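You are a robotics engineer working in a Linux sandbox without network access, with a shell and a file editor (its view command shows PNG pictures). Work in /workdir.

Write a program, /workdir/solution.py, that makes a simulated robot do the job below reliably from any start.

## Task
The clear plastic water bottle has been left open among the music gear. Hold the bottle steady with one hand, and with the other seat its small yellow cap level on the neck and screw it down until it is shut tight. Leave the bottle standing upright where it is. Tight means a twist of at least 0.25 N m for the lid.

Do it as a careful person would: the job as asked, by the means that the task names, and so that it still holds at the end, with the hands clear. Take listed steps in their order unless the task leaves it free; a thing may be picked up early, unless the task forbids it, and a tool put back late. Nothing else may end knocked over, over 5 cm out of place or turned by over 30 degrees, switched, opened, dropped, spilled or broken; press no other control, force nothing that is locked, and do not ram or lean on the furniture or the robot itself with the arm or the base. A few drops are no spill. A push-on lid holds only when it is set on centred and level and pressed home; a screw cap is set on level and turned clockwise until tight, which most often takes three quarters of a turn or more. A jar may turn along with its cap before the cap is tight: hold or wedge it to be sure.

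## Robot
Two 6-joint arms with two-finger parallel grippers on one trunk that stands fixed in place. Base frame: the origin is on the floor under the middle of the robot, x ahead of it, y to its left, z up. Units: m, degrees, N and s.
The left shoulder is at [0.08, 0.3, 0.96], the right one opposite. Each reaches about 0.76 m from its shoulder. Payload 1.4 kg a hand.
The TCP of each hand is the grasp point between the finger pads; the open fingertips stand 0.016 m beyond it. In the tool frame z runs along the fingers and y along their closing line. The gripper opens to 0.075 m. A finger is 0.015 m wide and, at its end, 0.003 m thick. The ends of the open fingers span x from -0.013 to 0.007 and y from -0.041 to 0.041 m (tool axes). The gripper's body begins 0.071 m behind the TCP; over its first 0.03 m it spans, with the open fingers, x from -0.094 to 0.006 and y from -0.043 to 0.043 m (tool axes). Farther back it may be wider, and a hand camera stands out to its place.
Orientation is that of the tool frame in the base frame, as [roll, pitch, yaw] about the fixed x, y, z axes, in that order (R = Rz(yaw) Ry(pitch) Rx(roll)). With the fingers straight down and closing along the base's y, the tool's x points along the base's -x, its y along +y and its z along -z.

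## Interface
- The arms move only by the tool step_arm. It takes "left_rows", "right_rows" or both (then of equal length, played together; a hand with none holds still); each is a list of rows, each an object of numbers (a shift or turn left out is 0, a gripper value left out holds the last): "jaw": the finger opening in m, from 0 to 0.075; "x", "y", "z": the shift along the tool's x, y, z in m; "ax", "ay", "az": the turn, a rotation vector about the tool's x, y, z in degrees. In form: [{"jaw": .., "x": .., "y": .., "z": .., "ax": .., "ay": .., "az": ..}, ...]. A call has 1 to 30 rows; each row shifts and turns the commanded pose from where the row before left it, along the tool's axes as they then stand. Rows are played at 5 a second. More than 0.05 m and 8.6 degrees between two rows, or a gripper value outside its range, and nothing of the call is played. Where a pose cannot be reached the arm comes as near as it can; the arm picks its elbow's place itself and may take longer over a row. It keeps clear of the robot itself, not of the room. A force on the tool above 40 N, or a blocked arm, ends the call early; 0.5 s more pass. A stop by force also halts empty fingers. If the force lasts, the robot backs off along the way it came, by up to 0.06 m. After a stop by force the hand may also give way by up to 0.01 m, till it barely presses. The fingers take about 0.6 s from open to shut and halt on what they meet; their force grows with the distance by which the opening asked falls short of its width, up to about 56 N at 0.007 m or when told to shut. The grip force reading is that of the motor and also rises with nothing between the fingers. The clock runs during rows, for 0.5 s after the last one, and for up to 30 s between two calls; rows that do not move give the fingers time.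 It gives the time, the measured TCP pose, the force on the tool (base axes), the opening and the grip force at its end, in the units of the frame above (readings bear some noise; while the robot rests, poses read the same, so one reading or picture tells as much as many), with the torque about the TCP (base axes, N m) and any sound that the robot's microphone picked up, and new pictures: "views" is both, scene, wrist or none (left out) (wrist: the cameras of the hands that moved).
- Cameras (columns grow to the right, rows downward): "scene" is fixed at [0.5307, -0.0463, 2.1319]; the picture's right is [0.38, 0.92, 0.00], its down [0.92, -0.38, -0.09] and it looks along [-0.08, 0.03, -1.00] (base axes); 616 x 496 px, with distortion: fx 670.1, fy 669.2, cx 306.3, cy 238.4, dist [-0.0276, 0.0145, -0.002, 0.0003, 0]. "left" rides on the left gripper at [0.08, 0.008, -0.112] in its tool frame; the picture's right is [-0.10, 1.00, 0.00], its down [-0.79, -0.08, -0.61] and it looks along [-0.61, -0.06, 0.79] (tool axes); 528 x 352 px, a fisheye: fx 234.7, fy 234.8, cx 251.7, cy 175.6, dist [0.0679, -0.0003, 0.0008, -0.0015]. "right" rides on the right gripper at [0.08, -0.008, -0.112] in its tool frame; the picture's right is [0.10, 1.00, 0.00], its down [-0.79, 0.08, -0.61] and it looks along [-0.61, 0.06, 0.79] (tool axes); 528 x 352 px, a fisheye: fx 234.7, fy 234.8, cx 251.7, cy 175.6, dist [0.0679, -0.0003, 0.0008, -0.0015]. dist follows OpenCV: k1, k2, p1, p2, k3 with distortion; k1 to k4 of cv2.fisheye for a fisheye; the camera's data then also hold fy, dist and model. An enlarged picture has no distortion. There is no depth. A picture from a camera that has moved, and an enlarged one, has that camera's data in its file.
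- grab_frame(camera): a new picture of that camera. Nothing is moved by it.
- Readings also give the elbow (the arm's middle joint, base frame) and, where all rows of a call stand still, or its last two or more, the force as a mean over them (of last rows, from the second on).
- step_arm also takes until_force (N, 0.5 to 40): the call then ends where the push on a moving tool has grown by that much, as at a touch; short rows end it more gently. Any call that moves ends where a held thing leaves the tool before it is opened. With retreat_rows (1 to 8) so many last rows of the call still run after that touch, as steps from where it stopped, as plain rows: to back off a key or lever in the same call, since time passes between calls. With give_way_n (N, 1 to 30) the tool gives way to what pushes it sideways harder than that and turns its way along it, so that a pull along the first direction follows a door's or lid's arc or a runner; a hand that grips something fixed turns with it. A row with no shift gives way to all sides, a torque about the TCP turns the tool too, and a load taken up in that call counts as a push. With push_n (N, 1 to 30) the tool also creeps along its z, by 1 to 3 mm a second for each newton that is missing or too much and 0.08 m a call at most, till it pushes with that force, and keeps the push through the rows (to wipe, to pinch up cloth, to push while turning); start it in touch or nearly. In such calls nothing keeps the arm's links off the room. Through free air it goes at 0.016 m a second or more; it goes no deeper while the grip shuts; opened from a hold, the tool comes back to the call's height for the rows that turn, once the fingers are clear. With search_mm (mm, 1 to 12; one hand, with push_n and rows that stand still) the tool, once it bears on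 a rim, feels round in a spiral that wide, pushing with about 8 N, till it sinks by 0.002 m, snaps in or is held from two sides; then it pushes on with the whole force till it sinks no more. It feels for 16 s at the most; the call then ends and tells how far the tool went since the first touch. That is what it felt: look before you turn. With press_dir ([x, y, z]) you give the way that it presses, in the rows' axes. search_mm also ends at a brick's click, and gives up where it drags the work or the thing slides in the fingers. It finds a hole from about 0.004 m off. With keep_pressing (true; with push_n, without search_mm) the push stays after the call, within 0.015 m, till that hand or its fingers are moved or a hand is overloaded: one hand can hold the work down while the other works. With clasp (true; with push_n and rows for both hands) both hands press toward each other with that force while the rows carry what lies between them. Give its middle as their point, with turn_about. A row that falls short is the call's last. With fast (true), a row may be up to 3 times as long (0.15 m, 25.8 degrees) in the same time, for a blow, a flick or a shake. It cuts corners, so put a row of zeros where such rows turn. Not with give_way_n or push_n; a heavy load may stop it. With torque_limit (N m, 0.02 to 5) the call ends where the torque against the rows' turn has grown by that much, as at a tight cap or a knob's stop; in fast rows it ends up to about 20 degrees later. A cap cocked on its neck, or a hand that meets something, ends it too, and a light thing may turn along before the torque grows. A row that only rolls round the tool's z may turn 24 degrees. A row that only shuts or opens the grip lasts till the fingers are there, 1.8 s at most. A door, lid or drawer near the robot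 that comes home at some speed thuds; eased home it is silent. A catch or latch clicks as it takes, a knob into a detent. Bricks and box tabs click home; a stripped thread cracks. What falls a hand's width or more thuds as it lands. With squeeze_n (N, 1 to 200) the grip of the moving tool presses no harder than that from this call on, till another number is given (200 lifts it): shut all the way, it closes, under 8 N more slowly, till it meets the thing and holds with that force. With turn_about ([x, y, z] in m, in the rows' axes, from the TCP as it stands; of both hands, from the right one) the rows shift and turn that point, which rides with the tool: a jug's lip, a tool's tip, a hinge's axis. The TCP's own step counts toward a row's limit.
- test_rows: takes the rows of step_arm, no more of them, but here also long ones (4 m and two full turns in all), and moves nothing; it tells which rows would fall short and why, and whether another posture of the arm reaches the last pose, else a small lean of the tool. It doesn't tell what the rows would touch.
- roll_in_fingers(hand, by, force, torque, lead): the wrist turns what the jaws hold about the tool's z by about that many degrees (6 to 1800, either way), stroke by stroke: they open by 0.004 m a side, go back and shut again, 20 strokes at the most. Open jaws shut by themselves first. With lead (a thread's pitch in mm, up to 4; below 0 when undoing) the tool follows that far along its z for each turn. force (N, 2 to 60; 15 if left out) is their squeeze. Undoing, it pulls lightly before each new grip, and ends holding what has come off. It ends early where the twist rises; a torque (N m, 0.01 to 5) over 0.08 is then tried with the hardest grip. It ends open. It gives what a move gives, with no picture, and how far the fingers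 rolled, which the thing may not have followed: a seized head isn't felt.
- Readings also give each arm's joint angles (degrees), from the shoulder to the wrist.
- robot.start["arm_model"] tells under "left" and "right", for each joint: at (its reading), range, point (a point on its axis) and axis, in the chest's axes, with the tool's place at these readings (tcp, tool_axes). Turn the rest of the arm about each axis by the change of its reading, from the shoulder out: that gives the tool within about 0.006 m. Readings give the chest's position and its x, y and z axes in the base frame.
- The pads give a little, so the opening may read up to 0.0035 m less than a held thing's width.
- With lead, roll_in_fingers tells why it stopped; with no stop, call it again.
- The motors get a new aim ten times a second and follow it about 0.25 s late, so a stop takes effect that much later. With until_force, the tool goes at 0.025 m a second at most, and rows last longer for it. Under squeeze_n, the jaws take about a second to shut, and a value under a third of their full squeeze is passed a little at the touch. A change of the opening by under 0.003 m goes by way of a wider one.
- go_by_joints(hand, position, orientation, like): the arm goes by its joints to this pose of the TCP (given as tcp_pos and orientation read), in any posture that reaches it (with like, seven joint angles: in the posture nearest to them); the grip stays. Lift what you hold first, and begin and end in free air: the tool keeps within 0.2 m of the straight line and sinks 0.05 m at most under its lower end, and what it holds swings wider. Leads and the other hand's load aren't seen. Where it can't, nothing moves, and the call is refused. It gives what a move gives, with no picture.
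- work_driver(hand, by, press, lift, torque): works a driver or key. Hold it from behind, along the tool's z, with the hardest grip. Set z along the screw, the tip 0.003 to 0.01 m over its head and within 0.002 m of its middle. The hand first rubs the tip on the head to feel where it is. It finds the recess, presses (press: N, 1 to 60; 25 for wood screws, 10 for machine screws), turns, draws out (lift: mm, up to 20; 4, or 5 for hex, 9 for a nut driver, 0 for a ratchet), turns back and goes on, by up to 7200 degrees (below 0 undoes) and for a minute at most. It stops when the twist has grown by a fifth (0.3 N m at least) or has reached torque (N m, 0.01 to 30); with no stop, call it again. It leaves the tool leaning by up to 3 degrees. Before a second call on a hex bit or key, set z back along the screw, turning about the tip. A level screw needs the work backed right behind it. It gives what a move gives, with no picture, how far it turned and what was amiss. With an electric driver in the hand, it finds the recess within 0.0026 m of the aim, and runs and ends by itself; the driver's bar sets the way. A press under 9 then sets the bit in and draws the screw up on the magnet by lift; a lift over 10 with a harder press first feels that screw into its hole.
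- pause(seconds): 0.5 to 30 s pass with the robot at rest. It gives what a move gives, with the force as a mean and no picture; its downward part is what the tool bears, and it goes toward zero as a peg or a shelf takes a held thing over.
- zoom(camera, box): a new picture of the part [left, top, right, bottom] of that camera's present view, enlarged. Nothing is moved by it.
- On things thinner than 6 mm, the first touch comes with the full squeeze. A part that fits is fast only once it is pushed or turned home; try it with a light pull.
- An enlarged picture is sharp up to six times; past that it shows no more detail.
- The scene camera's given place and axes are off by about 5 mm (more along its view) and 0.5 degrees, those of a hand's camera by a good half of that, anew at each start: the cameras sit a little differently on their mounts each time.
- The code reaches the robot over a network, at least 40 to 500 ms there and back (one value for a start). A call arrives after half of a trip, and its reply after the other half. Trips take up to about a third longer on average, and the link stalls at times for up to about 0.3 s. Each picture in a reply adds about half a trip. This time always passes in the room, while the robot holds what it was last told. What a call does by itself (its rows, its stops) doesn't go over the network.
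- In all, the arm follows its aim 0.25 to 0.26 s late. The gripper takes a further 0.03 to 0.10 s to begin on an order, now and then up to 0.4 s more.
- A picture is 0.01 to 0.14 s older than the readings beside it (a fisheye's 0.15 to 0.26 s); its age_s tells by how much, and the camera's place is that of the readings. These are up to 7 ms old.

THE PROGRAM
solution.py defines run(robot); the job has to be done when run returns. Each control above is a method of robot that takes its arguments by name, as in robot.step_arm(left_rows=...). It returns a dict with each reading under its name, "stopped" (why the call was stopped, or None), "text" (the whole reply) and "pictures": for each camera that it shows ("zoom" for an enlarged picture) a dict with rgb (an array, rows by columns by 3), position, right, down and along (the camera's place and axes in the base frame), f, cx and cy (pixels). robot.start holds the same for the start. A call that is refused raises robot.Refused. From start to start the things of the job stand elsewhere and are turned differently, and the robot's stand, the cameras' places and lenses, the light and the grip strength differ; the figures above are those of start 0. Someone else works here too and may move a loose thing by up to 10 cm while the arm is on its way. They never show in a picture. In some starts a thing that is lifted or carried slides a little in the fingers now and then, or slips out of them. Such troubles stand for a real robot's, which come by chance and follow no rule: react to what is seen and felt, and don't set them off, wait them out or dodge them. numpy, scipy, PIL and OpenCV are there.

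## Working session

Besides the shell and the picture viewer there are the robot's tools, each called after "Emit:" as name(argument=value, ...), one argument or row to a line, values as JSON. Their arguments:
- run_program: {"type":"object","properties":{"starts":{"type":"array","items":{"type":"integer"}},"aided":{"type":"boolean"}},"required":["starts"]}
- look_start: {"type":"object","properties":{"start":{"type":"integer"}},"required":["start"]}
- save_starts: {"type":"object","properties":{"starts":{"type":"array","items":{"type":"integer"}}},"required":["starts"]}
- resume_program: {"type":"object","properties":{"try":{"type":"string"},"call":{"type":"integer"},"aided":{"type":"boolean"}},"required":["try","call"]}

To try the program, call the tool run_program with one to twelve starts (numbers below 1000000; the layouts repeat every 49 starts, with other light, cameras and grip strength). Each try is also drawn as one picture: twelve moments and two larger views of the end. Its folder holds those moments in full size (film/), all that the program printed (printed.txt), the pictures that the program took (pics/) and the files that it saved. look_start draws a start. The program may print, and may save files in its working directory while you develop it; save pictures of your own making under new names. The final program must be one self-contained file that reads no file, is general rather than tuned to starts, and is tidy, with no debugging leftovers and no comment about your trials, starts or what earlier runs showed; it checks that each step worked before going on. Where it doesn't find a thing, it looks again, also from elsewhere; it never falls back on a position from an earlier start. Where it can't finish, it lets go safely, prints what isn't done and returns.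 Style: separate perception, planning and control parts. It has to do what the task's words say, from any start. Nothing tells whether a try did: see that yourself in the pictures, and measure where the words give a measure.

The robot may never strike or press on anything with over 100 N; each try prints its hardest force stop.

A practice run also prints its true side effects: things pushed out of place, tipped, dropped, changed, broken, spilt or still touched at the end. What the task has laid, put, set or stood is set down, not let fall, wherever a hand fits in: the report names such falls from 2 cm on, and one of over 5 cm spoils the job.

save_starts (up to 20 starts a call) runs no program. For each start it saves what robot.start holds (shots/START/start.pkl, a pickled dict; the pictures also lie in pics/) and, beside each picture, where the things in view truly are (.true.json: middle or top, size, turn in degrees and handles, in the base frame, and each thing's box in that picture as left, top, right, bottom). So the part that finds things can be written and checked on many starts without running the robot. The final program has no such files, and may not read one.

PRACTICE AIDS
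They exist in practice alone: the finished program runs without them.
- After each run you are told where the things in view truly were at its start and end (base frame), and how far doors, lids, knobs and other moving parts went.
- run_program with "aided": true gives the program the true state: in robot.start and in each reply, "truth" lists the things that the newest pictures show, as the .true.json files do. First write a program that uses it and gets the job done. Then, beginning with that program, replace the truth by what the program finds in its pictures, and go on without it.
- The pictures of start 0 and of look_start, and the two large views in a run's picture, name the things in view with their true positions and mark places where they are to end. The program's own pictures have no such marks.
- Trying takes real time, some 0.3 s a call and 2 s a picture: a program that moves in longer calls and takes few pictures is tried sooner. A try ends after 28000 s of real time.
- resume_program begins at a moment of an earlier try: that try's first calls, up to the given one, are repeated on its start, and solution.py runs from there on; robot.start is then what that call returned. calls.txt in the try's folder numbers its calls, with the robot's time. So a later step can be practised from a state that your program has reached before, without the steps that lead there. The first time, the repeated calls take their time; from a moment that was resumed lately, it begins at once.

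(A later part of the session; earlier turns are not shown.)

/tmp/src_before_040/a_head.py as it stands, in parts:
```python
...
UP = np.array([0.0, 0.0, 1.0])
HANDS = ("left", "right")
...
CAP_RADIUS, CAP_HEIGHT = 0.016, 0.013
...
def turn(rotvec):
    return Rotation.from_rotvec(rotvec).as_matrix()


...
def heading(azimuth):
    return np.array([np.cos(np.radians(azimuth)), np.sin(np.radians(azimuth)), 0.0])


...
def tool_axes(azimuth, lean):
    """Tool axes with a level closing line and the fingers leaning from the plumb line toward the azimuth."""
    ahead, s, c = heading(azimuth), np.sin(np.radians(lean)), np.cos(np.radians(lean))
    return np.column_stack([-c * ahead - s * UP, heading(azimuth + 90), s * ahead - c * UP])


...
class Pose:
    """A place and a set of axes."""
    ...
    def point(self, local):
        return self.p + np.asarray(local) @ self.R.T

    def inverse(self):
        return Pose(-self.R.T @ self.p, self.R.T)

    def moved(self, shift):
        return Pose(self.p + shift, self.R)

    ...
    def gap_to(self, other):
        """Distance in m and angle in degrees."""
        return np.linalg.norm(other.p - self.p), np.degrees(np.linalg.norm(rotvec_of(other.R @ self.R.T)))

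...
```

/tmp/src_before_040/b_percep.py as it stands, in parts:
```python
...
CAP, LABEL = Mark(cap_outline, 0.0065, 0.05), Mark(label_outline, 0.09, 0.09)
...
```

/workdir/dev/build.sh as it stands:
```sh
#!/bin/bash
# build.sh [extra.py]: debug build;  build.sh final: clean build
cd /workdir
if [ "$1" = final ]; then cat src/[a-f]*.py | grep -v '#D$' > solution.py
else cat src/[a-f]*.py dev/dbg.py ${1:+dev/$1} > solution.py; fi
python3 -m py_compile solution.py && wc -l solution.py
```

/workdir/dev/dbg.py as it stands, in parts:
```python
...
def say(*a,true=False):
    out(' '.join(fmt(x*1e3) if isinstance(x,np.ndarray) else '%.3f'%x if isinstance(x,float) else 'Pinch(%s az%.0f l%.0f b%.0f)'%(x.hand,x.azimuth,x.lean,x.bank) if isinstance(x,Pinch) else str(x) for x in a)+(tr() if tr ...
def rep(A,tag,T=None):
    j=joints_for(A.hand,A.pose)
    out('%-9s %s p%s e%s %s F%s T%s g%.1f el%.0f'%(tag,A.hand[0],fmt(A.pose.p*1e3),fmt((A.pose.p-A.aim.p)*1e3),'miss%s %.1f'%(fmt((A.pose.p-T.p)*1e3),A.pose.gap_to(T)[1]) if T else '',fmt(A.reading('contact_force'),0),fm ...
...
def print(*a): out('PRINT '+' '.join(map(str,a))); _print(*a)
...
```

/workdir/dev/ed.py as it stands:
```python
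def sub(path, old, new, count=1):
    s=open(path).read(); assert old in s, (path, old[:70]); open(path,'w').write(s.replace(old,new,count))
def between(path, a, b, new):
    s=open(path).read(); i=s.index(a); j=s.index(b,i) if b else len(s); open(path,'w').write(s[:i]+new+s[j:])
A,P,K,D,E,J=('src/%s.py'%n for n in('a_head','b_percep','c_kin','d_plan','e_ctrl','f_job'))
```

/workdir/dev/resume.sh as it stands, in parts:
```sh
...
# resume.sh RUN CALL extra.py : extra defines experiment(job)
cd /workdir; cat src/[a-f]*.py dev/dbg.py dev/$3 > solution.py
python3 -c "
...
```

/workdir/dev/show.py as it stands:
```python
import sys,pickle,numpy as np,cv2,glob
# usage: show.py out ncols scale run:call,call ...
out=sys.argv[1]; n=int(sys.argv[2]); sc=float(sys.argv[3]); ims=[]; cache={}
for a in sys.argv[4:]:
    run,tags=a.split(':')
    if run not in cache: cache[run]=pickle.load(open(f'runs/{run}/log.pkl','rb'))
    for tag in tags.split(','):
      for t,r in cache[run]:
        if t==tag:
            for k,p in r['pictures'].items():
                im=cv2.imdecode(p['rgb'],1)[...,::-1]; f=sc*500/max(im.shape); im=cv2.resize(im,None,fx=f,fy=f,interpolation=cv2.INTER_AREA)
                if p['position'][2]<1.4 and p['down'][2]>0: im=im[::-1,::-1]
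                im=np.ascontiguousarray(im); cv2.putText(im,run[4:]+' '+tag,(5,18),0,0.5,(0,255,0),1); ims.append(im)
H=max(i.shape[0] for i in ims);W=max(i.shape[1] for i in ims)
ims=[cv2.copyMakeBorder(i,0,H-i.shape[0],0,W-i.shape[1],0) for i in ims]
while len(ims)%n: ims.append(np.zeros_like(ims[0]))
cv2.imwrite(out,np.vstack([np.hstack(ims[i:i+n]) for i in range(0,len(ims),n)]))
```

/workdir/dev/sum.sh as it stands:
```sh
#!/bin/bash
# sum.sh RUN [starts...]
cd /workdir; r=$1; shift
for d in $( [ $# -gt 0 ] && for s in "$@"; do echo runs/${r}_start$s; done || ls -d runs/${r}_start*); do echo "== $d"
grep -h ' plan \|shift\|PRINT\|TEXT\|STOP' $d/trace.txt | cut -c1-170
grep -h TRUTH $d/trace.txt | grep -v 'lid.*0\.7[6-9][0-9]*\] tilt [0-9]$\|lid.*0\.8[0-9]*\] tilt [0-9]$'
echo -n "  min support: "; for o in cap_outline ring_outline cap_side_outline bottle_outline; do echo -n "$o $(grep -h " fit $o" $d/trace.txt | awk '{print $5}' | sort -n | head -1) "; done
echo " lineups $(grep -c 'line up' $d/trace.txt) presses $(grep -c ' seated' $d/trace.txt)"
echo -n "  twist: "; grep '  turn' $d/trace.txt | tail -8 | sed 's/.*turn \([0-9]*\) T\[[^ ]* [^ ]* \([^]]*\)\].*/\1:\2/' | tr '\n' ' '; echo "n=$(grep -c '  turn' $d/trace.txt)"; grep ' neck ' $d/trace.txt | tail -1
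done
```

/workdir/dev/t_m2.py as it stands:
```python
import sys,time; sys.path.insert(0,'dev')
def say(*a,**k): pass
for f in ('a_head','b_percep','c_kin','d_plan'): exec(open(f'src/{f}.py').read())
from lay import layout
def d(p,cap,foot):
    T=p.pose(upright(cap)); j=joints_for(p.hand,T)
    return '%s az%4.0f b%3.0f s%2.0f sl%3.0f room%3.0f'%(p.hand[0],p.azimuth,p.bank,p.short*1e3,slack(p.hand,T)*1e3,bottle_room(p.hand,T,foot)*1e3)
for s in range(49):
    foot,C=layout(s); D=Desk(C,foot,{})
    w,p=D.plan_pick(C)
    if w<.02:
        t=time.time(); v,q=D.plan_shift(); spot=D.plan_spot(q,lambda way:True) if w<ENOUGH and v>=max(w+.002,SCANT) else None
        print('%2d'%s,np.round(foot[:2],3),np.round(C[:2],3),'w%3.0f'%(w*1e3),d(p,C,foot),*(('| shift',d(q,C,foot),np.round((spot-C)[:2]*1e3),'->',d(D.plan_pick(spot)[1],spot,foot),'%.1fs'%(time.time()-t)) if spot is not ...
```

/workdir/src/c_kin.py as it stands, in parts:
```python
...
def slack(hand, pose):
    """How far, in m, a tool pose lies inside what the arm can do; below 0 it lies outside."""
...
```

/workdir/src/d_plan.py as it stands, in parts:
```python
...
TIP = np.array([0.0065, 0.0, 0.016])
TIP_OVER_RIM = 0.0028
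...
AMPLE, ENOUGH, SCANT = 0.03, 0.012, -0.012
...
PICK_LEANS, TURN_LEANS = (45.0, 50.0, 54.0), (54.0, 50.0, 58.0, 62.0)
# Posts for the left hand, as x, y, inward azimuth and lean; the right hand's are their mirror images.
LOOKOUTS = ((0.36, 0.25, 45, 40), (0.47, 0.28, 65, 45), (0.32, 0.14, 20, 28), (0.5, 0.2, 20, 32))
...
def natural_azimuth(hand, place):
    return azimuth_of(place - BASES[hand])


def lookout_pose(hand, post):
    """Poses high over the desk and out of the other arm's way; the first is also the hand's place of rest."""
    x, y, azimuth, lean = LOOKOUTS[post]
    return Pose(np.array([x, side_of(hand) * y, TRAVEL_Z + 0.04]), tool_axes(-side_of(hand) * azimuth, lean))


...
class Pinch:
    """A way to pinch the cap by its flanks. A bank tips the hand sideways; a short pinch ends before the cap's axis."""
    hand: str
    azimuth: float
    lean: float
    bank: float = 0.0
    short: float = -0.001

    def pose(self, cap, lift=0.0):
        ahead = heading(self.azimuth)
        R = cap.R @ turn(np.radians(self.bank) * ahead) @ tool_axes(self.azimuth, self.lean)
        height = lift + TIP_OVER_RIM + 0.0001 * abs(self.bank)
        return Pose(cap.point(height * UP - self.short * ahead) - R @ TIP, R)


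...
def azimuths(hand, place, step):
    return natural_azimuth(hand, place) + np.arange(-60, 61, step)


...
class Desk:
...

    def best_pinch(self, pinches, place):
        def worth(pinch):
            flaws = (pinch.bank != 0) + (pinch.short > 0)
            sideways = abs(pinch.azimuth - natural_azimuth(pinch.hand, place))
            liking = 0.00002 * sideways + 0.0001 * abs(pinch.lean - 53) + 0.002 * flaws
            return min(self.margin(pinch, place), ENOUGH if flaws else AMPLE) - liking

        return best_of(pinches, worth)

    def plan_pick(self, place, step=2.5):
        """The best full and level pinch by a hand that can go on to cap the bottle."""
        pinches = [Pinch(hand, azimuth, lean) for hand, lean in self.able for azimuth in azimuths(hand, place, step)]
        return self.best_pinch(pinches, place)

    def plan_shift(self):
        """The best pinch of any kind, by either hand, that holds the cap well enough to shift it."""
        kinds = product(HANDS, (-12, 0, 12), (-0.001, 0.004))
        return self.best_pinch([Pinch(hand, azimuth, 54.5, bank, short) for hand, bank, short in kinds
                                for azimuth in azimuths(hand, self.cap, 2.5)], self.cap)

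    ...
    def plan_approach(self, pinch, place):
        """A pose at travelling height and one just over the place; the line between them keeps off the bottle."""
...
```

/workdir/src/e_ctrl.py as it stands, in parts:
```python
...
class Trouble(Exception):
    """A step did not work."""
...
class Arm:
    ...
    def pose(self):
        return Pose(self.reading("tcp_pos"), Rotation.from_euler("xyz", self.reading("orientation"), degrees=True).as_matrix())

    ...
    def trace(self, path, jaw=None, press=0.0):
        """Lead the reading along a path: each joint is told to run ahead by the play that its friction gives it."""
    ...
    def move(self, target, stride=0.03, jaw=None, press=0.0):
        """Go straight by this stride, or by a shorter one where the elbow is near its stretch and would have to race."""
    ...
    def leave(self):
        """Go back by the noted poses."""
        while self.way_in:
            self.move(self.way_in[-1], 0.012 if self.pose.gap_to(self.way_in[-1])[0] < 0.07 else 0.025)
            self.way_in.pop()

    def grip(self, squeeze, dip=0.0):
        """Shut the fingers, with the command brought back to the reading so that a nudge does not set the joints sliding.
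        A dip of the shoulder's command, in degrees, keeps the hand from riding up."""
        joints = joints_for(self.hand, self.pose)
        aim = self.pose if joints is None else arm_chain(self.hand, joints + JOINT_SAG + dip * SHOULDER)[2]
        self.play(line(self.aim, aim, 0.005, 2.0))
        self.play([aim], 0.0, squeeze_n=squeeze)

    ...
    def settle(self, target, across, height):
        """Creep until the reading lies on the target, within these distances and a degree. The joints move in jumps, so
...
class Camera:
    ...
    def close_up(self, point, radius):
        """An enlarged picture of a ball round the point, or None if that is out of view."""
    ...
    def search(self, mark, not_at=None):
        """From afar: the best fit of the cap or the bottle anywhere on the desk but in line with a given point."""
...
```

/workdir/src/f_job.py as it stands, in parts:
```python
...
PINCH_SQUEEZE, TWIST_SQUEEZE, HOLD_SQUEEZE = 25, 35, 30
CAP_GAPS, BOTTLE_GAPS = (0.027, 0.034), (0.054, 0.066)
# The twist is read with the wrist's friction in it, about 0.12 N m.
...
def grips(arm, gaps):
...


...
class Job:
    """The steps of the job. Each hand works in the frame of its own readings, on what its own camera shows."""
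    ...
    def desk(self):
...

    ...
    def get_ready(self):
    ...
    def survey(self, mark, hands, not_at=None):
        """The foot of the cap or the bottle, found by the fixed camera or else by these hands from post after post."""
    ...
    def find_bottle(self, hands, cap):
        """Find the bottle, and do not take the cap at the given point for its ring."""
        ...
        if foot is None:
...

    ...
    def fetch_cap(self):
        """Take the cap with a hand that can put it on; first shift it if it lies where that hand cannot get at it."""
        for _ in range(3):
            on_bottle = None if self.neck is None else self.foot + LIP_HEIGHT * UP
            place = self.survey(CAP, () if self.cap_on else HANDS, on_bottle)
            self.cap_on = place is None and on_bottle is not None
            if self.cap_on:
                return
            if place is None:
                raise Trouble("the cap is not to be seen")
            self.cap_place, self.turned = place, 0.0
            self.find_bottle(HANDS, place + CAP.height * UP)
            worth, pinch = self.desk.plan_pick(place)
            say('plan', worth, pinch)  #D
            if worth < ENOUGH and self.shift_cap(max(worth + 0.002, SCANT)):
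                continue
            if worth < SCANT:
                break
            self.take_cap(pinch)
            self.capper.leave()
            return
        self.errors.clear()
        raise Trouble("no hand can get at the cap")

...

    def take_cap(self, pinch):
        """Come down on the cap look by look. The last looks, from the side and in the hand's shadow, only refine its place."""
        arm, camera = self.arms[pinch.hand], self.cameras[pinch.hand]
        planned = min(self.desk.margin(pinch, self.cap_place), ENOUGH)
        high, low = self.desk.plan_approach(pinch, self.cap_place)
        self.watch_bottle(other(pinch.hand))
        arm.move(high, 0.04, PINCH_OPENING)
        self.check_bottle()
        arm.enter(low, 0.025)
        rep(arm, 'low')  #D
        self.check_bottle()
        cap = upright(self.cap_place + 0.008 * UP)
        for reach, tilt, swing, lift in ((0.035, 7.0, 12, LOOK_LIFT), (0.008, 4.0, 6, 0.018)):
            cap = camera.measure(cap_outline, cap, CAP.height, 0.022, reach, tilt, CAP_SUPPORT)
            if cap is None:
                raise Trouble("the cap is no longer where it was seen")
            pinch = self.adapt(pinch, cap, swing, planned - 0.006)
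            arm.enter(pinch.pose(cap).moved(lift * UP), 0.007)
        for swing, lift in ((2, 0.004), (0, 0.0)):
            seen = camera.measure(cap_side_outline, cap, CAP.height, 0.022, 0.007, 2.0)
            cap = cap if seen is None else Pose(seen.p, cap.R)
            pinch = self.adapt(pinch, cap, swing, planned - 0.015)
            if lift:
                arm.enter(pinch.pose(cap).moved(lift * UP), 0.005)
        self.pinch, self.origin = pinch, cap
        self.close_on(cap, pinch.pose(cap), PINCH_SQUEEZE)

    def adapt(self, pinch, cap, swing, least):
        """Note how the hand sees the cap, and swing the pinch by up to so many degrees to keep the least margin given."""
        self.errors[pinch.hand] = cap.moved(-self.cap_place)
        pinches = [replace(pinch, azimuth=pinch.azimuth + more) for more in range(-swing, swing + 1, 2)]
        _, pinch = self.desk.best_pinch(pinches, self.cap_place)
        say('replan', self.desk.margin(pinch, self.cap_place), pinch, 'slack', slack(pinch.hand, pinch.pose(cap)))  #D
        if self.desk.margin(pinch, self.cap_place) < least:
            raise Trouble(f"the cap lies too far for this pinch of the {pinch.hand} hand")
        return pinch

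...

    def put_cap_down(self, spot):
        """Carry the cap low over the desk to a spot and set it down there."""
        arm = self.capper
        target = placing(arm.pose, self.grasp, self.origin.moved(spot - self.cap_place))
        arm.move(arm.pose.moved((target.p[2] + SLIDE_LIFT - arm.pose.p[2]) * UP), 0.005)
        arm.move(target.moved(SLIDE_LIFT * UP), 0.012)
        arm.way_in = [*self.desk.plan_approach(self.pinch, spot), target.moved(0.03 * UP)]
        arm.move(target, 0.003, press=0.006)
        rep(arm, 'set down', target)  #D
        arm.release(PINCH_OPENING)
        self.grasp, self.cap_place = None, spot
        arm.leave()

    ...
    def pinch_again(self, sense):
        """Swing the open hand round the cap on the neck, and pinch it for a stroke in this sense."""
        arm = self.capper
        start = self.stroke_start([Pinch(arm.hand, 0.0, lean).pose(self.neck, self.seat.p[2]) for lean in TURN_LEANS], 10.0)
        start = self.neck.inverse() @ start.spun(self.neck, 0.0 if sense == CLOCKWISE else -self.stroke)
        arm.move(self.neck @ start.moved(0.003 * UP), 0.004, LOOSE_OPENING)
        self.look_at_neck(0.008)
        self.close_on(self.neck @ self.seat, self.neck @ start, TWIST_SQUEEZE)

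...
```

```bash
cd /workdir && python3 -c "
import pickle
for r in ('042','043','044'): print([t for t,_ in pickle.load(open('runs/%s_start20/log.pkl'%r,'rb'))][:45])
"; python3 dev/show.py /tmp/v.png 4 0.8 044_start20:37,38,41,76,79 043_start20:38,41,75,78 042_start20:45,47,50,84,86
```

```text
['0', '5', '11', '13', '14', '15', '16', '17', '20', '22', '24', '27', '30', '33', '36', '45', '48', '52', '60', '61', '62', '63', '64', '65', '67', '69', '71', '74', '77', '80', '84', '87', '90', '98', '99', '100', '101', '102', '103', '105', '107', '110', '114', '118', '121']
['0', '5', '11', '13', '14', '15', '16', '17', '19', '21', '23', '25', '28', '31', '34', '39', '42', '50', '51', '52', '53', '54', '55', '57', '59', '61', '64', '67', '70', '76', '79', '87', '88', '89', '90', '91', '93', '95', '97', '99', '102', '105', '108', '113', '116']
['0', '5', '11', '13', '14', '15', '16', '17', '19', '21', '23', '25', '28', '31', '34', '39', '42', '50', '51', '52', '53', '54', '55', '57', '59', '62', '65', '68', '71', '77', '81', '89', '90', '91', '92', '93', '94', '96', '101', '104', '111', '120', '121', '122', '123']
```

View /tmp/v.png

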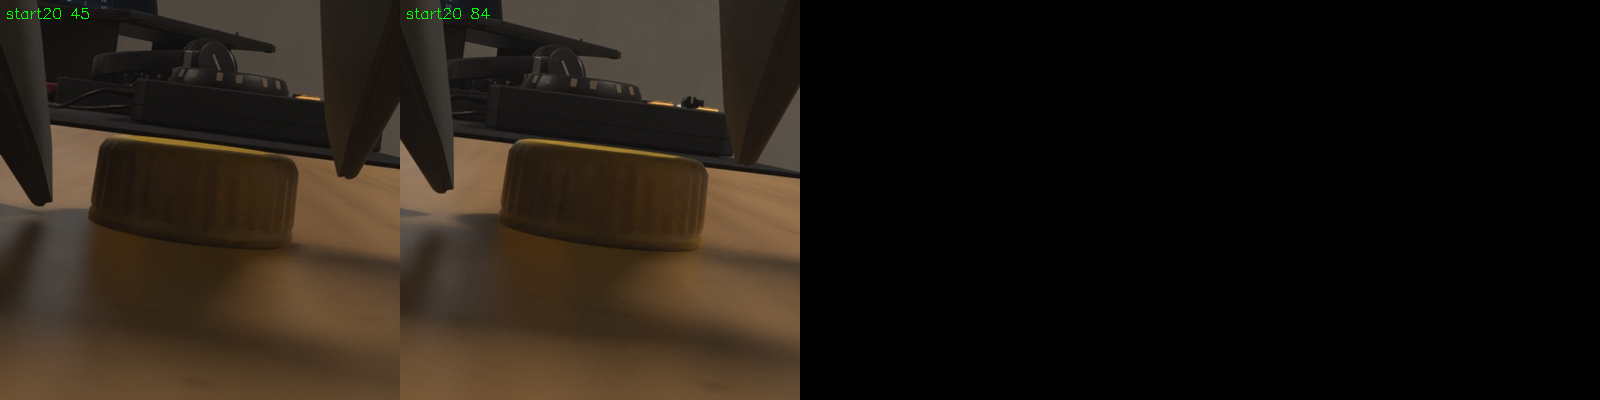

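```bash
cd /workdir && python3 dev/show.py /tmp/v.png 4 0.7 044_start20:39,42,77,81 043_start20:39,42,76,79 042_start20:45,52,84,87
```

```text
(no output)
```

View /tmp/v.png

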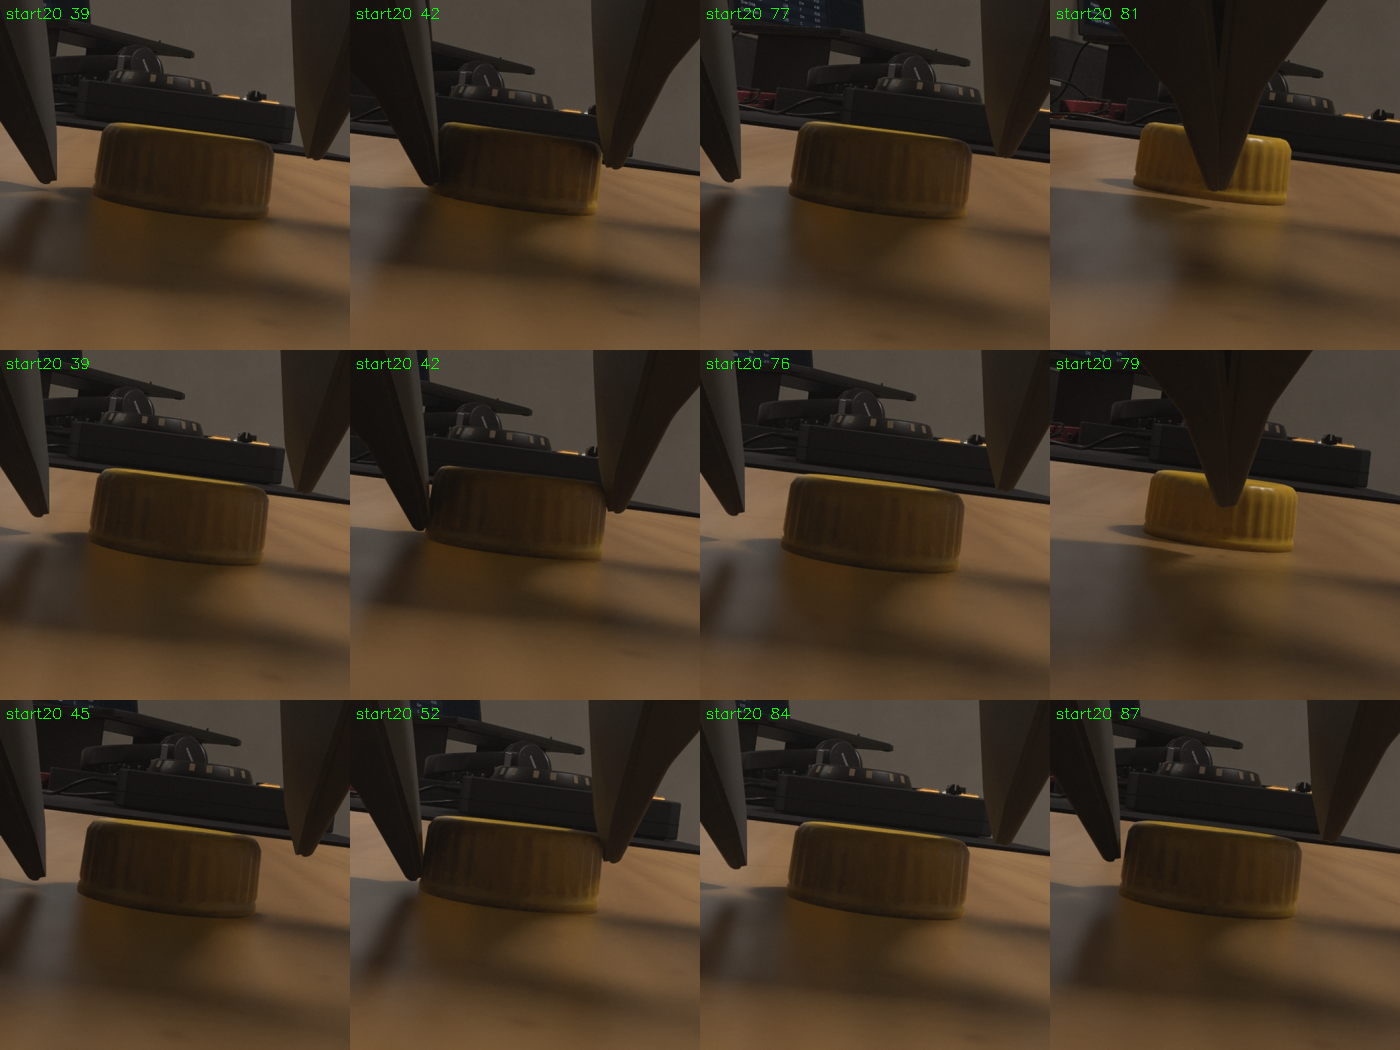

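```bash
cd /workdir && cat > dev/x_drag.py <<'E'

def pose2(self,cap,lift=0.0):
    ahead=heading(self.azimuth)
    R=cap.R@turn(np.radians(self.bank)*ahead)@tool_axes(self.azimuth,self.lean)
    return Pose(cap.point((lift+CAP_HEIGHT)*UP-self.short*ahead)-R@TIP,R)
Pinch.pose=pose2
GO={}
def close2(self,cap,tool,squeeze):
    arm=self.capper; cam=self.cameras[arm.hand]
    arm.move(tool.moved(0.005*UP),0.004,0.0); arm.settle(tool.moved(0.005*UP),0.002,0.002); rep(arm,'over',tool)
    cam.close_up(cap.point(0.006*UP),0.03)
    arm.move(tool,0.0025,press=GO['press']); rep(arm,'on top',tool)
    cam.close_up(cap.point(0.006*UP),0.03)
    start=arm.pose
    for share in (.25,.5,.75,1):
        t=start.moved(share*GO['by']); arm.move(t,0.004,press=GO['press']); rep(arm,'drag',t)
        cam.close_up(cap.point(0.006*UP)+share*GO['by'],0.03); say('  ',true=True)
    arm.move(arm.pose.moved(0.02*UP),0.005)
    arm.way_in=list(self.desk.plan_approach(self.pinch,self.cap_place+GO['by']))
Job.close_on=close2
def _run(robot):
    job=Job(robot); job.get_ready()
    for by,press in (((0,.07,0),.004),((0,-.06,0),.007),((-.04,.07,0),.007)):
        GO.update(by=np.array(by),press=press)
        job.cap_place=job.survey(CAP,HANDS); job.find_bottle(HANDS,job.cap_place+CAP.height*UP)
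        worth,pinch=job.desk.best_pinch([Pinch('left',az,57,-12,0.0) for az in azimuths('left',job.cap_place,2.5)],job.cap_place); say('shift',worth,pinch)
        if worth<0: break
        try: job.take_cap(pinch)
        except Trouble as t: print(t)
        arm=job.arms[pinch.hand]; arm.leave(); arm.move(lookout_pose(arm.hand,0),0.04)
    job.survey(CAP,HANDS)
E
dev/build.sh x_drag.py
```

```text
1594 solution.py
```

Emit:
run_program(
  starts=[20],
  aided=true,
)

```text
start 20: the program ran to its end; ended at 27 s after 18 calls; force stops 0; side effects: none; picture: runs/045_start20/film.png
truly, at the start (base frame, m): water bottle middle [0.582, -0.117, 0.856], turned 126.0 degrees; tape record key middle [0.479, 0.306, 0.793], slid to -0.0 (shut 0.0, open 0.002); tape play key middle [0.501, 0.284, 0.793], slid to -0.0 (shut 0.0, open 0.002); tape rewind key middle [0.524, 0.261, 0.793], slid to -0.0 (shut 0.0, open 0.002); cassette middle [0.389, 0.403, 0.756], turned -37.0 degrees; tape stop key middle [0.547, 0.238, 0.793], slid to -0.0 (shut 0.0, open 0.002); tape recorder lid middle [0.57, 0.33, 0.807], turned to -0.0 degrees (shut 0.0, open 100.0); cassette middle [0.456, 0.47, 0.756], turned -46.0 degrees; tape recorder middle [0.587, 0.346, 0.778], turned -45.0 degrees; sponge middle [0.265, 0.506, 0.766]; cassette middle [0.523, 0.537, 0.756], turned -55.0 degrees; rechargeable battery middle [0.304, 0.575, 0.757], turned -5.0 degrees; marker pen middle [0.696, 0.265, 0.759], turned 40.0 degrees; velvet record brush middle [0.665, 0.127, 0.763], turned -35.0 degrees; rechargeable battery middle [0.324, 0.621, 0.757], turned -35.0 degrees; lid middle [0.651, -0.085, 0.756], turned -45.0 degrees
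truly, at the end (base frame, m): water bottle middle [0.582, -0.117, 0.856], turned 126.0 degrees; tape record key middle [0.479, 0.306, 0.793], slid to -0.0 (shut 0.0, open 0.002); tape play key middle [0.501, 0.284, 0.793], slid to -0.0 (shut 0.0, open 0.002); tape rewind key middle [0.524, 0.261, 0.793], slid to -0.0 (shut 0.0, open 0.002); tape stop key middle [0.547, 0.238, 0.793], slid to -0.0 (shut 0.0, open 0.002); tape recorder lid middle [0.57, 0.33, 0.807], turned to -0.0 degrees (shut 0.0, open 100.0); cassette middle [0.389, 0.403, 0.756], turned -37.0 degrees; tape recorder middle [0.587, 0.346, 0.778], turned -45.0 degrees; cassette middle [0.456, 0.47, 0.756], turned -46.0 degrees; sponge middle [0.265, 0.506, 0.766]; velvet record brush middle [0.665, 0.127, 0.763], turned -35.0 degrees
truly, parts that move: tape record key slides from 0 (shut) to 2 (open) mm: -0 at the start, -0 to -0 on the way, -0 at the end; tape play key slides from 0 (shut) to 2 (open) mm: -0 at the start, -0 to -0 on the way, -0 at the end; tape rewind key slides from 0 (shut) to 2 (open) mm: -0 at the start, -0 to -0 on the way, -0 at the end; tape stop key slides from 0 (shut) to 2 (open) mm: -0 at the start, -0 to -0 on the way, -0 at the end; tape recorder lid turns from 0 (shut) to 100 (open) degrees: -0 at the start, -0 to -0 on the way, -0 at the end
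calls 18 clock 22.0
```

```bash
cd /workdir && grep -v 'sight\|rest \|low \|fit cap_\|survey bottle\|settle' runs/045_start20/trace.txt | cut -c1-150 | tail -n +5
```

```text
 14  22.0 survey cap [658.5 -86.7 750.0] | w[582 -117 856] y126 t0 l[651 -85 756] y-45 t0
 16  22.0 shift -0.001 Pinch(left az-40 l57 b-12)
 18  22.0 survey cap [658.5 -86.7 750.0] | w[582 -117 856] y126 t0 l[651 -85 756] y-45 t0
```

```bash
cd /workdir && sed -i 's/if worth<0: break/if worth<-.012: break/' dev/x_drag.py && dev/build.sh x_drag.py
```

```text
1594 solution.py
```

Emit:
run_program(
  starts=[20],
  aided=true,
)

```text
start 20: the program ran to its end; ended at 235 s after 148 calls; force stops 1, the hardest at 40 N; side effects: none; picture: runs/046_start20/film.png
truly, at the start (base frame, m): water bottle middle [0.582, -0.117, 0.856], turned 126.0 degrees; tape record key middle [0.479, 0.306, 0.793], slid to -0.0 (shut 0.0, open 0.002); tape play key middle [0.501, 0.284, 0.793], slid to -0.0 (shut 0.0, open 0.002); tape rewind key middle [0.524, 0.261, 0.793], slid to -0.0 (shut 0.0, open 0.002); cassette middle [0.389, 0.403, 0.756], turned -37.0 degrees; tape stop key middle [0.547, 0.238, 0.793], slid to -0.0 (shut 0.0, open 0.002); tape recorder lid middle [0.57, 0.33, 0.807], turned to -0.0 degrees (shut 0.0, open 100.0); cassette middle [0.456, 0.47, 0.756], turned -46.0 degrees; tape recorder middle [0.587, 0.346, 0.778], turned -45.0 degrees; sponge middle [0.265, 0.506, 0.766]; cassette middle [0.523, 0.537, 0.756], turned -55.0 degrees; rechargeable battery middle [0.304, 0.575, 0.757], turned -5.0 degrees; marker pen middle [0.696, 0.265, 0.759], turned 40.0 degrees; velvet record brush middle [0.665, 0.127, 0.763], turned -35.0 degrees; rechargeable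 battery middle [0.324, 0.621, 0.757], turned -35.0 degrees; lid middle [0.651, -0.085, 0.756], turned -45.0 degrees
truly, at the end (base frame, m): water bottle middle [0.582, -0.117, 0.856], turned 126.0 degrees; tape record key middle [0.479, 0.306, 0.793], slid to -0.0 (shut 0.0, open 0.002); tape play key middle [0.501, 0.284, 0.793], slid to -0.0 (shut 0.0, open 0.002); tape rewind key middle [0.524, 0.261, 0.793], slid to -0.0 (shut 0.0, open 0.002); tape stop key middle [0.547, 0.238, 0.793], slid to -0.0 (shut 0.0, open 0.002); tape recorder lid middle [0.57, 0.33, 0.807], turned to -0.0 degrees (shut 0.0, open 100.0); cassette middle [0.389, 0.403, 0.756], turned -37.0 degrees; tape recorder middle [0.587, 0.346, 0.778], turned -45.0 degrees; cassette middle [0.456, 0.47, 0.756], turned -46.0 degrees; sponge middle [0.265, 0.506, 0.766]; lid middle [0.634, -0.103, 0.756], turned -40.0 degrees; velvet record brush middle [0.665, 0.127, 0.763], turned -35.0 degrees
truly, parts that move: tape record key slides from 0 (shut) to 2 (open) mm: -0 at the start, -0 to -0 on the way, -0 at the end; tape play key slides from 0 (shut) to 2 (open) mm: -0 at the start, -0 to -0 on the way, -0 at the end; tape rewind key slides from 0 (shut) to 2 (open) mm: -0 at the start, -0 to -0 on the way, -0 at the end; tape stop key slides from 0 (shut) to 2 (open) mm: -0 at the start, -0 to -0 on the way, -0 at the end; tape recorder lid turns from 0 (shut) to 100 (open) degrees: -0 at the start, -0 to -0 on the way, -0 at the end; speed switch slides from 0 (shut) to 30 (open) mm: 0 at the start, 0 to 0 on the way, 0 at the end; platter turns from 0 (shut) to 360 (open) degrees: -0 at the start, -0 to -0 on the way, -0 at the end; record player start key slides from 0 (shut) to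 2 (open) mm: -0 at the start, -0 to -0 on the way, -0 at the end
stopped in row 2 (left hand): the force on the tool passed its limit at 40 N (the readings are from after the stop); the commanded pose is now the measured one
calls 148 clock 233.0
```

```bash
cd /workdir && grep -v 'sight\|rest \|low \|fit cap_\|survey bottle\|settle' runs/046_start20/trace.txt | cut -c1-150 | tail -n +5
```

```text
 14  22.0 survey cap [658.6 -86.7 750.0] | w[582 -117 856] y126 t0 l[651 -85 756] y-45 t0
 16  22.0 shift -0.001 Pinch(left az-40 l57 b-12)
 25  38.4 replan 0.010 Pinch(left az-50 l57 b-12) slack 0.005
 28  43.8 replan 0.006 Pinch(left az-44 l57 b-12) slack 0.003
 31  48.3 replan 0.007 Pinch(left az-46 l57 b-12) slack 0.003
 34  52.5 replan 0.007 Pinch(left az-46 l57 b-12) slack 0.004
 38  59.1 over      l p[649.8 -82.9 797.3] e[1.9 -1.6 7.4] miss[0.8 -0.2 7.3] 0.2 F[-7 4 2] T[0.00 -0.06 0.04] g0.0 el18
 41  63.1 on top    l p[650.4 -83.7 790.2] e[3.7 -2.0 14.8] miss[1.4 -1.0 0.2] 0.8 F[-0 0 3] T[0.05 0.04 0.03] g0.0 el19
 44  68.3 drag      l p[653.4 -67.1 790.9] e[-0.2 -1.4 -4.4] miss[2.9 -0.8 0.7] 0.9 F[8 -4 -3] T[-0.01 0.06 0.01] g0.0 el27
 46  69.8    | w[582 -117 856] y126 t0 l[650 -85 756] y-45 t0
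 47  73.1 drag      l p[649.8 -47.2 783.6] e[-3.7 0.8 -11.5] miss[-0.7 1.6 -6.6] 0.4 F[-2 2 -1] T[0.01 -0.02 0.03] g0.0 el34
 49  74.6    | w[582 -117 856] y126 t0 l[650 -85 756] y-45 t0
 50  77.5 drag      l p[650.6 -30.1 782.8] e[-2.8 0.4 -12.2] miss[0.1 1.2 -7.4] 0.5 F[8 -4 -2] T[0.05 0.09 0.10] g0.0 el38
 52  78.9    | w[582 -117 856] y126 t0 l[650 -85 756] y-45 t0
 53  81.8 drag      l p[650.1 -12.9 783.6] e[-3.3 -0.0 -11.4] miss[-0.4 0.9 -6.6] 0.5 F[10 -5 -4] T[0.06 0.08 0.07] g0.0 el43
 55  83.3    | w[582 -117 856] y126 t0 l[650 -85 756] y-45 t0
 61  94.1 survey cap [658.4 -86.7 750.0] | w[582 -117 856] y126 t0 l[650 -85 756] y-45 t0
 63  94.1 shift 0.004 Pinch(left az-45 l57 b-12)
 71 108.8 replan 0.010 Pinch(left az-49 l57 b-12) slack 0.006
 74 113.8 replan 0.005 Pinch(left az-43 l57 b-12) slack 0.003
 77 118.2 replan 0.007 Pinch(left az-45 l57 b-12) slack 0.003
 81 124.0 replan 0.007 Pinch(left az-45 l57 b-12) slack 0.004
 83 128.0 over      l p[648.3 -82.6 794.7] e[-2.4 0.2 -11.5] miss[0.3 0.5 3.6] 0.2 F[-3 1 -1] T[-0.06 -0.07 0.04] g0.0 el20
 86 131.8 on top    l p[649.3 -84.6 790.6] e[2.5 -1.3 11.7] miss[1.3 -1.5 -0.5] 1.0 F[-9 4 1] T[0.02 -0.06 -0.01] g0.0 el20
 89 138.0 drag      l p[651.3 -100.9 789.5] e[4.4 -0.4 12.1] miss[2.0 -1.3 -1.1] 1.4 F[-28 16 6] T[0.08 0.09 -0.02] g0.0 el10
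 91 139.4    | w[582 -117 856] y126 t0 l[646 -90 756] y-47 t0
 92 141.4 STOPPED stopped in row 2 (left hand): the force on the tool passed its limit at 40 N (the readings are from after the stop); the commanded p
 95 145.5 anchored [1.2 -0.3 2.4]
 95 145.5 PRINT stopped in row 2 (left hand): the force on the tool passed its limit at 40 N (the readings are from after the stop); the commanded pos
102 157.1 survey cap [653.5 -92.0 750.0] | w[582 -117 856] y126 t0 l[646 -90 756] y-47 t0
104 157.1 shift -0.001 Pinch(left az-48 l57 b-12)
113 173.7 replan 0.005 Pinch(left az-52 l57 b-12) slack 0.003
116 179.0 replan -0.003 Pinch(left az-46 l57 b-12) slack -0.001
120 184.9 replan -0.001 Pinch(left az-44 l57 b-12) slack 0.000
123 189.2 replan -0.001 Pinch(left az-44 l57 b-12) slack 0.006
124 193.1 TRUTH lid [0.646, -0.09, 0.756] -> [0.635, -0.103, 0.756] tilt 0
125 194.5 over      l p[642.3 -92.3 794.1] e[-2.7 2.8 -11.8] miss[-1.4 0.1 3.1] 0.4 F[6 -2 -2] T[0.07 0.06 -0.03] g0.0 el21
128 198.2 on top    l p[645.8 -92.6 788.7] e[2.7 -1.5 11.1] miss[2.1 -0.2 -2.3] 0.7 F[-7 4 2] T[-0.03 -0.01 0.02] g0.0 el21
131 204.8 drag      l p[636.9 -76.4 783.5] e[-1.9 -1.9 -7.3] miss[1.1 -1.3 -5.3] 0.5 F[8 -4 -2] T[0.06 0.00 0.11] g0.0 el36
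133 206.3    | w[582 -117 856] y126 t0 l[634 -103 756] y-40 t0
134 210.4 drag      l p[627.5 -59.4 783.1] e[-1.2 -2.4 -7.5] miss[1.7 -1.8 -5.7] 0.7 F[8 -4 -4] T[-0.07 -0.01 0.00] g0.0 el46
136 211.9    | w[582 -117 856] y126 t0 l[634 -103 756] y-40 t0
137 215.8 drag      l p[617.2 -40.9 782.8] e[-1.4 -1.5 -7.5] miss[1.4 -0.8 -6.0] 0.7 F[5 -4 -2] T[0.04 0.06 0.03] g0.0 el56
139 217.3    | w[582 -117 856] y126 t0 l[634 -103 756] y-40 t0
140 220.8 drag      l p[607.4 -23.6 782.3] e[-1.1 -1.6 -7.8] miss[1.6 -1.0 -6.5] 0.7 F[4 -3 -2] T[0.01 0.01 0.04] g0.0 el63
142 222.3    | w[582 -117 856] y126 t0 l[634 -103 756] y-40 t0
148 233.0 survey cap [641.9 -104.6 750.0] | w[582 -117 856] y126 t0 l[634 -103 756] y-40 t0
```

```bash
cd /workdir && python3 - <<'E'
import glob,re,numpy as np
R=[]
for f in sorted(glob.glob('runs/0[234]*_start*/trace.txt')):
    T=open(f).read()
    if int(f[5:8])<27: continue
    m=re.search(r' neck .* h \[([^\]]*)\]',T)
    if not m: continue
    pre=T[:m.start()]
    p=re.findall(r'replan \S+ Pinch\((\w+) az(\S+) l(\d+) b(\S+)\)',pre)
    at=re.findall(r'at cap +\w p\[([^\]]*)\] e\[[^\]]*\] miss\[([^\]]*)\]',pre); pi=re.findall(r'pinched +\w p\[([^\]]*)\].* g([\d.]+) el(\d+)',pre)
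    if not p: continue
    h=np.array(m.group(1).split(),float); l=np.radians(float(p[-1][2])); up=np.array([-np.sin(l),0,-np.cos(l)]); ah=np.array([-np.cos(l),0,np.sin(l)])
    d=np.array([6.5,0,16])-h
    dz=float(at[-1][1].split()[2])+float(pi[-1][0].split()[2])-float(at[-1][0].split()[2])
    R.append((d@up,d@ah,dz)); print(f[5:-10],p[-1][0][0],p[-1][2],'tip over rim %.1f past axis %.1f  read dz %.1f g%s el%s'%(d@up,d@ah,dz,pi[-1][1],pi[-1][2]))
R=np.array(R); print(R.mean(0),R.std(0))
E
```

```text
028_start1000 r 54 tip over rim 4.1 past axis 3.9  read dz 1.2 g30.4 el33
028_start19 l 54 tip over rim 7.8 past axis 1.6  read dz -0.8 g30.7 el41
028_start24 r 54 tip over rim 1.7 past axis 6.4  read dz -0.5 g30.4 el40
028_start30 l 54 tip over rim 3.2 past axis 2.7  read dz 0.0 g30.6 el29
028_start39 l 54 tip over rim 3.2 past axis 0.7  read dz 0.6 g30.5 el25
028_start41 l 54 tip over rim 0.8 past axis -0.4  read dz -0.4 g30.6 el23
028_start8 l 54 tip over rim 0.4 past axis 1.0  read dz -2.1 g30.6 el61
029_start33 l 54 tip over rim 3.6 past axis 0.3  read dz -1.3 g30.4 el62
030_start24 r 54 tip over rim 0.2 past axis 9.4  read dz -1.4 g30.8 el30
041_start19 l 54 tip over rim 5.2 past axis 7.3  read dz 3.0 g30.5 el33
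041_start20 r 54 tip over rim 5.5 past axis 7.3  read dz 2.0 g30.4 el47
041_start33 l 54 tip over rim 1.3 past axis -2.5  read dz 0.1 g30.7 el12
041_start5 l 54 tip over rim 0.1 past axis 5.5  read dz -1.2 g30.7 el27
[ 2.84460573  3.32181144 -0.06153846] [2.27943481 3.4672482  1.39534306]
```

```bash
cd /workdir && python3 dev/show.py /tmp/v.png 4 0.7 046_start20:40,43,46,49,85,88,91,130
```

```text
(no output)
```

View /tmp/v.png

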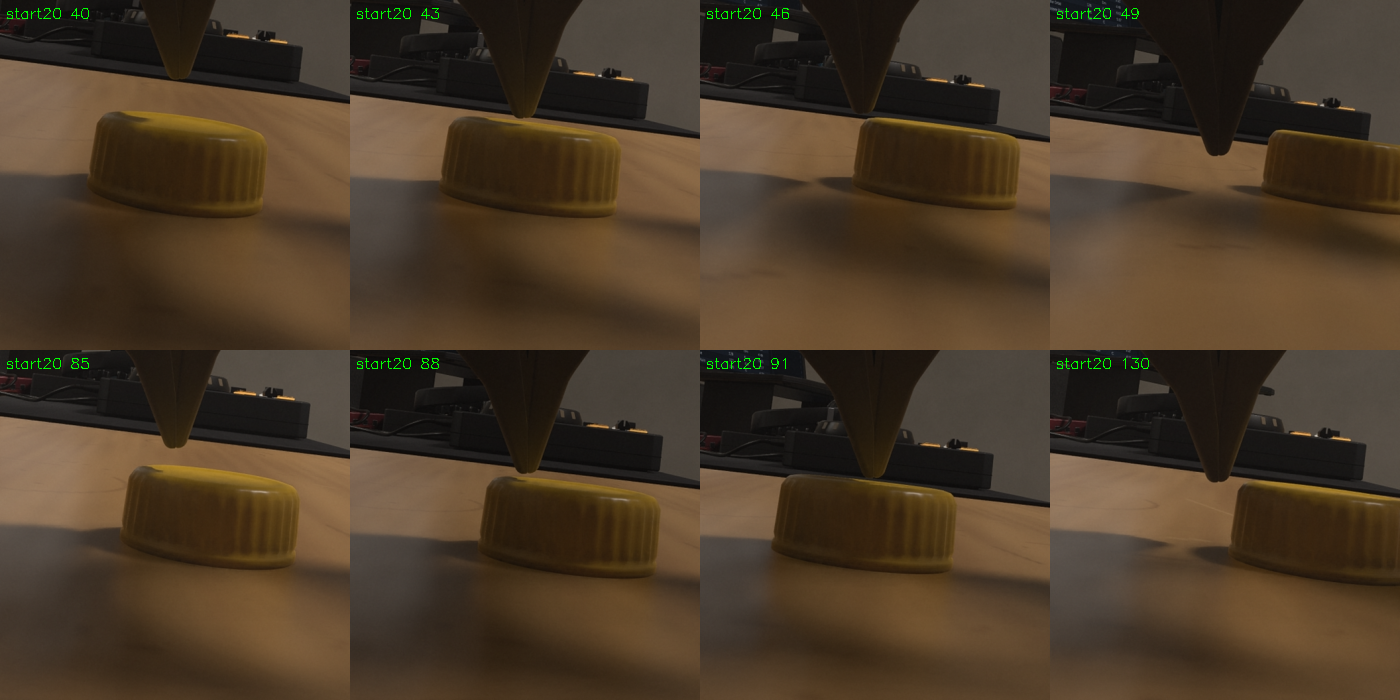

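```bash
cd /workdir && python3 - <<'E'
import sys; sys.path.insert(0,'dev')
from ed import *
sub(D,'''        height = lift + TIP_OVER_RIM + 0.0001 * abs(self.bank)
        return Pose(cap.point(height * UP - self.short * ahead) - R @ TIP, R)''','''        return Pose(cap.point((lift + TIP_OVER_RIM) * UP - self.short * ahead) - R @ TIP, R)''')
sub(D,'''    short: float = -0.001
''','''    short: float = SHORTS[0]
''')
sub(D,'# Posts for the left hand','BANKS, SHORTS = (-8.0, 0.0, 8.0), (-0.001, 0.0015, 0.004)\n# Posts for the left hand')
between(D,'    def best_pinch(','    def plan_pick(','''    def best_pinch(self, pinches, place):
        """The margin of the best pinch, and that pinch. Banked and short ones hold less well, so they must gain more."""
        def worth(pinch):
            sideways = abs(pinch.azimuth - natural_azimuth(pinch.hand, place))
            flaws = 0.00002 * sideways + 0.0001 * abs(pinch.lean - 53) + 0.0003 * abs(pinch.bank) + 1.2 * pinch.short
            return min(self.margin(pinch, place), ENOUGH if pinch.bank else AMPLE) - flaws

        best = max(pinches, key=worth, default=None)
        return (-1.0 if best is None else self.margin(best, place)), best

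''')
sub(D,'kinds = product(HANDS, (-12, 0, 12), (-0.001, 0.004))','kinds = product(HANDS, BANKS, SHORTS)')
sub(J,'''        self.take_cap(pinch)
        better''','''        self.take_cap(pinch, SHORTS)
        better''')
sub(J,'''            self.take_cap(pinch)
''','''            self.take_cap(pinch, SHORTS[:1])
''')
sub(J,'def take_cap(self, pinch):','def take_cap(self, pinch, shorts):')
sub(J,'self.adapt(pinch, cap, swing, planned - 0.006)','self.adapt(pinch, cap, swing, shorts, planned - 0.006)')
sub(J,'self.adapt(pinch, cap, swing, planned - 0.015)','self.adapt(pinch, cap, swing, shorts, planned - 0.015)')
between(J,'    def adapt(self','    def put_cap_down(','''    def adapt(self, pinch, cap, swing, shorts, least):
        """Note how the hand sees the cap, and swing the pinch by up to so many degrees to keep the least margin given."""
        self.errors[pinch.hand] = cap.moved(-self.cap_place)
        choices = product(pinch.azimuth + np.arange(-swing, swing + 1, 2), shorts)
        pinches = [replace(pinch, azimuth=azimuth, short=short) for azimuth, short in choices]
        margin, pinch = self.desk.best_pinch(pinches, self.cap_place)
        say('replan', margin, pinch, 'slack', slack(pinch.hand, pinch.pose(cap)))  #D
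        if margin < least:
            raise Trouble(f"the cap lies too far for this pinch of the {pinch.hand} hand")
        return pinch

    def close_on(self, cap, tool, squeeze, dip):
        """Go the last bit to this tool pose and pinch the cap."""
        arm = self.capper
        arm.move(tool, 0.0025)
        arm.settle(tool, 0.0015, 0.0012)
        rep(arm, 'at cap', tool)  #D
        if arm.pose.gap_to(tool)[0] > 0.0045:
            raise Trouble("the hand does not get to the cap")
        arm.grip(squeeze, dip)
        rep(arm, 'pinched', tool)  #D
        if not grips(arm, CAP_GAPS):
            raise Trouble("the fingers missed the cap")
        self.grasp = arm.pose.inverse() @ cap

''')
sub(J,'self.close_on(cap, pinch.pose(cap), PINCH_SQUEEZE)','self.close_on(cap, pinch.pose(cap), PINCH_SQUEEZE, DESK_DIP)')
sub(J,'self.neck @ start, TWIST_SQUEEZE)','self.neck @ start, TWIST_SQUEEZE, NECK_DIP)')
sub(J,'CAP_GAPS, BOTTLE_GAPS =','DESK_DIP, NECK_DIP = 0.8, 0.35\nCAP_GAPS, BOTTLE_GAPS =')
sub('dev/dbg.py',"'Pinch(%s az%.0f l%.0f b%.0f)'%(x.hand,x.azimuth,x.lean,x.bank)","'Pinch(%s az%.0f l%.0f b%.0f s%.0f)'%(x.hand,x.azimuth,x.lean,x.bank,x.short*1e3)")
E
grep -n 'worth' src/f_job.py; python3 dev/t_m2.py
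```

```text
147:            worth, pinch = self.desk.plan_pick(place)
148:            say('plan', worth, pinch)  #D
149:            if worth < ENOUGH and self.shift_cap(max(worth + 0.002, SCANT)):
151:            if worth < SCANT:
160:        """Shift the cap to a better spot if there is one, and a pinch of at least this worth; tell whether there was."""
161:        worth, pinch = self.desk.plan_shift()
163:        spot = self.desk.plan_spot(pinch, is_clear) if worth >= least else None
164:        say('shift', worth, pinch, spot)  #D
 5 [0.589 0.135] [0.651 0.057] w 13 l az  28 b  0 s-1 sl  5 room 14
 6 [0.532 0.054] [0.686 0.021] w 16 l az -49 b  0 s-1 sl  8 room 19
 8 [0.597 0.065] [0.686 0.021] w-15 l az   6 b  0 s-1 sl  1 room-15 | shift r az  40 b  0 s-1 sl  4 room  7 [-78. -78.] -> l az -16 b  0 s-1 sl 48 room 30 0.4s
13 [0.494 0.064] [0.686 0.021] w 19 l az -47 b  0 s-1 sl 11 room 21
16 [0.532 0.054] [0.686 0.021] w 16 l az -49 b  0 s-1 sl  8 room 19
17 [0.467 0.074] [0.686 0.021] w 19 l az -47 b  0 s-1 sl 11 room 20
19 [0.611 0.055] [0.686 0.021] w-25 l az   6 b  0 s-1 sl  1 room-25 | shift r az  37 b  8 s-1 sl  0 room -1 [-95. -55.] -> l az  13 b  0 s-1 sl 29 room 31 0.4s
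20 [ 0.582 -0.117] [ 0.651 -0.085] w-12 r az -35 b  0 s-1 sl  1 room-12 | shift l az -41 b -8 s-1 sl  1 room -3 [22. 82.] -> r az   8 b  0 s-1 sl 21 room 28 0.6s
24 [ 0.59  -0.136] [ 0.651 -0.085] w -7 r az -35 b  0 s-1 sl  1 room -7 | shift l az -38 b -8 s-1 sl  3 room  9 [16. 58.] -> r az  -3 b  0 s-1 sl 25 room 31 0.7s
28 [ 0.548 -0.001] [ 0.651 -0.014] w 15 r az  66 b  0 s-1 sl 12 room 15
30 [0.473 0.083] [0.686 0.021] w 14 r az  27 b  0 s-1 sl  6 room 87
33 [0.581 0.018] [0.651 0.057] w 11 l az -72 b  0 s-1 sl  5 room 11
39 [0.561 0.109] [0.686 0.021] w 16 l az   1 b  0 s-1 sl  8 room 16
41 [0.545 0.107] [0.686 0.021] w 14 r az  27 b  0 s-1 sl  6 room 62
```

```bash
cd /workdir && python3 - <<'E'
import sys; sys.path.insert(0,'dev')
from ed import *
s=open(J).read(); s=s.replace('worth','margin'); open(J,'w').write(s)
s=open('dev/sum.sh').read().replace('''presses $(grep -c ' seated' $d/trace.txt)"''','''presses $(grep -c ' seated' $d/trace.txt) settles $(grep -c ' settle ' $d/trace.txt)"''')
open('dev/sum.sh','w').write(s)
E
dev/build.sh
```

```text
1566 solution.py
```

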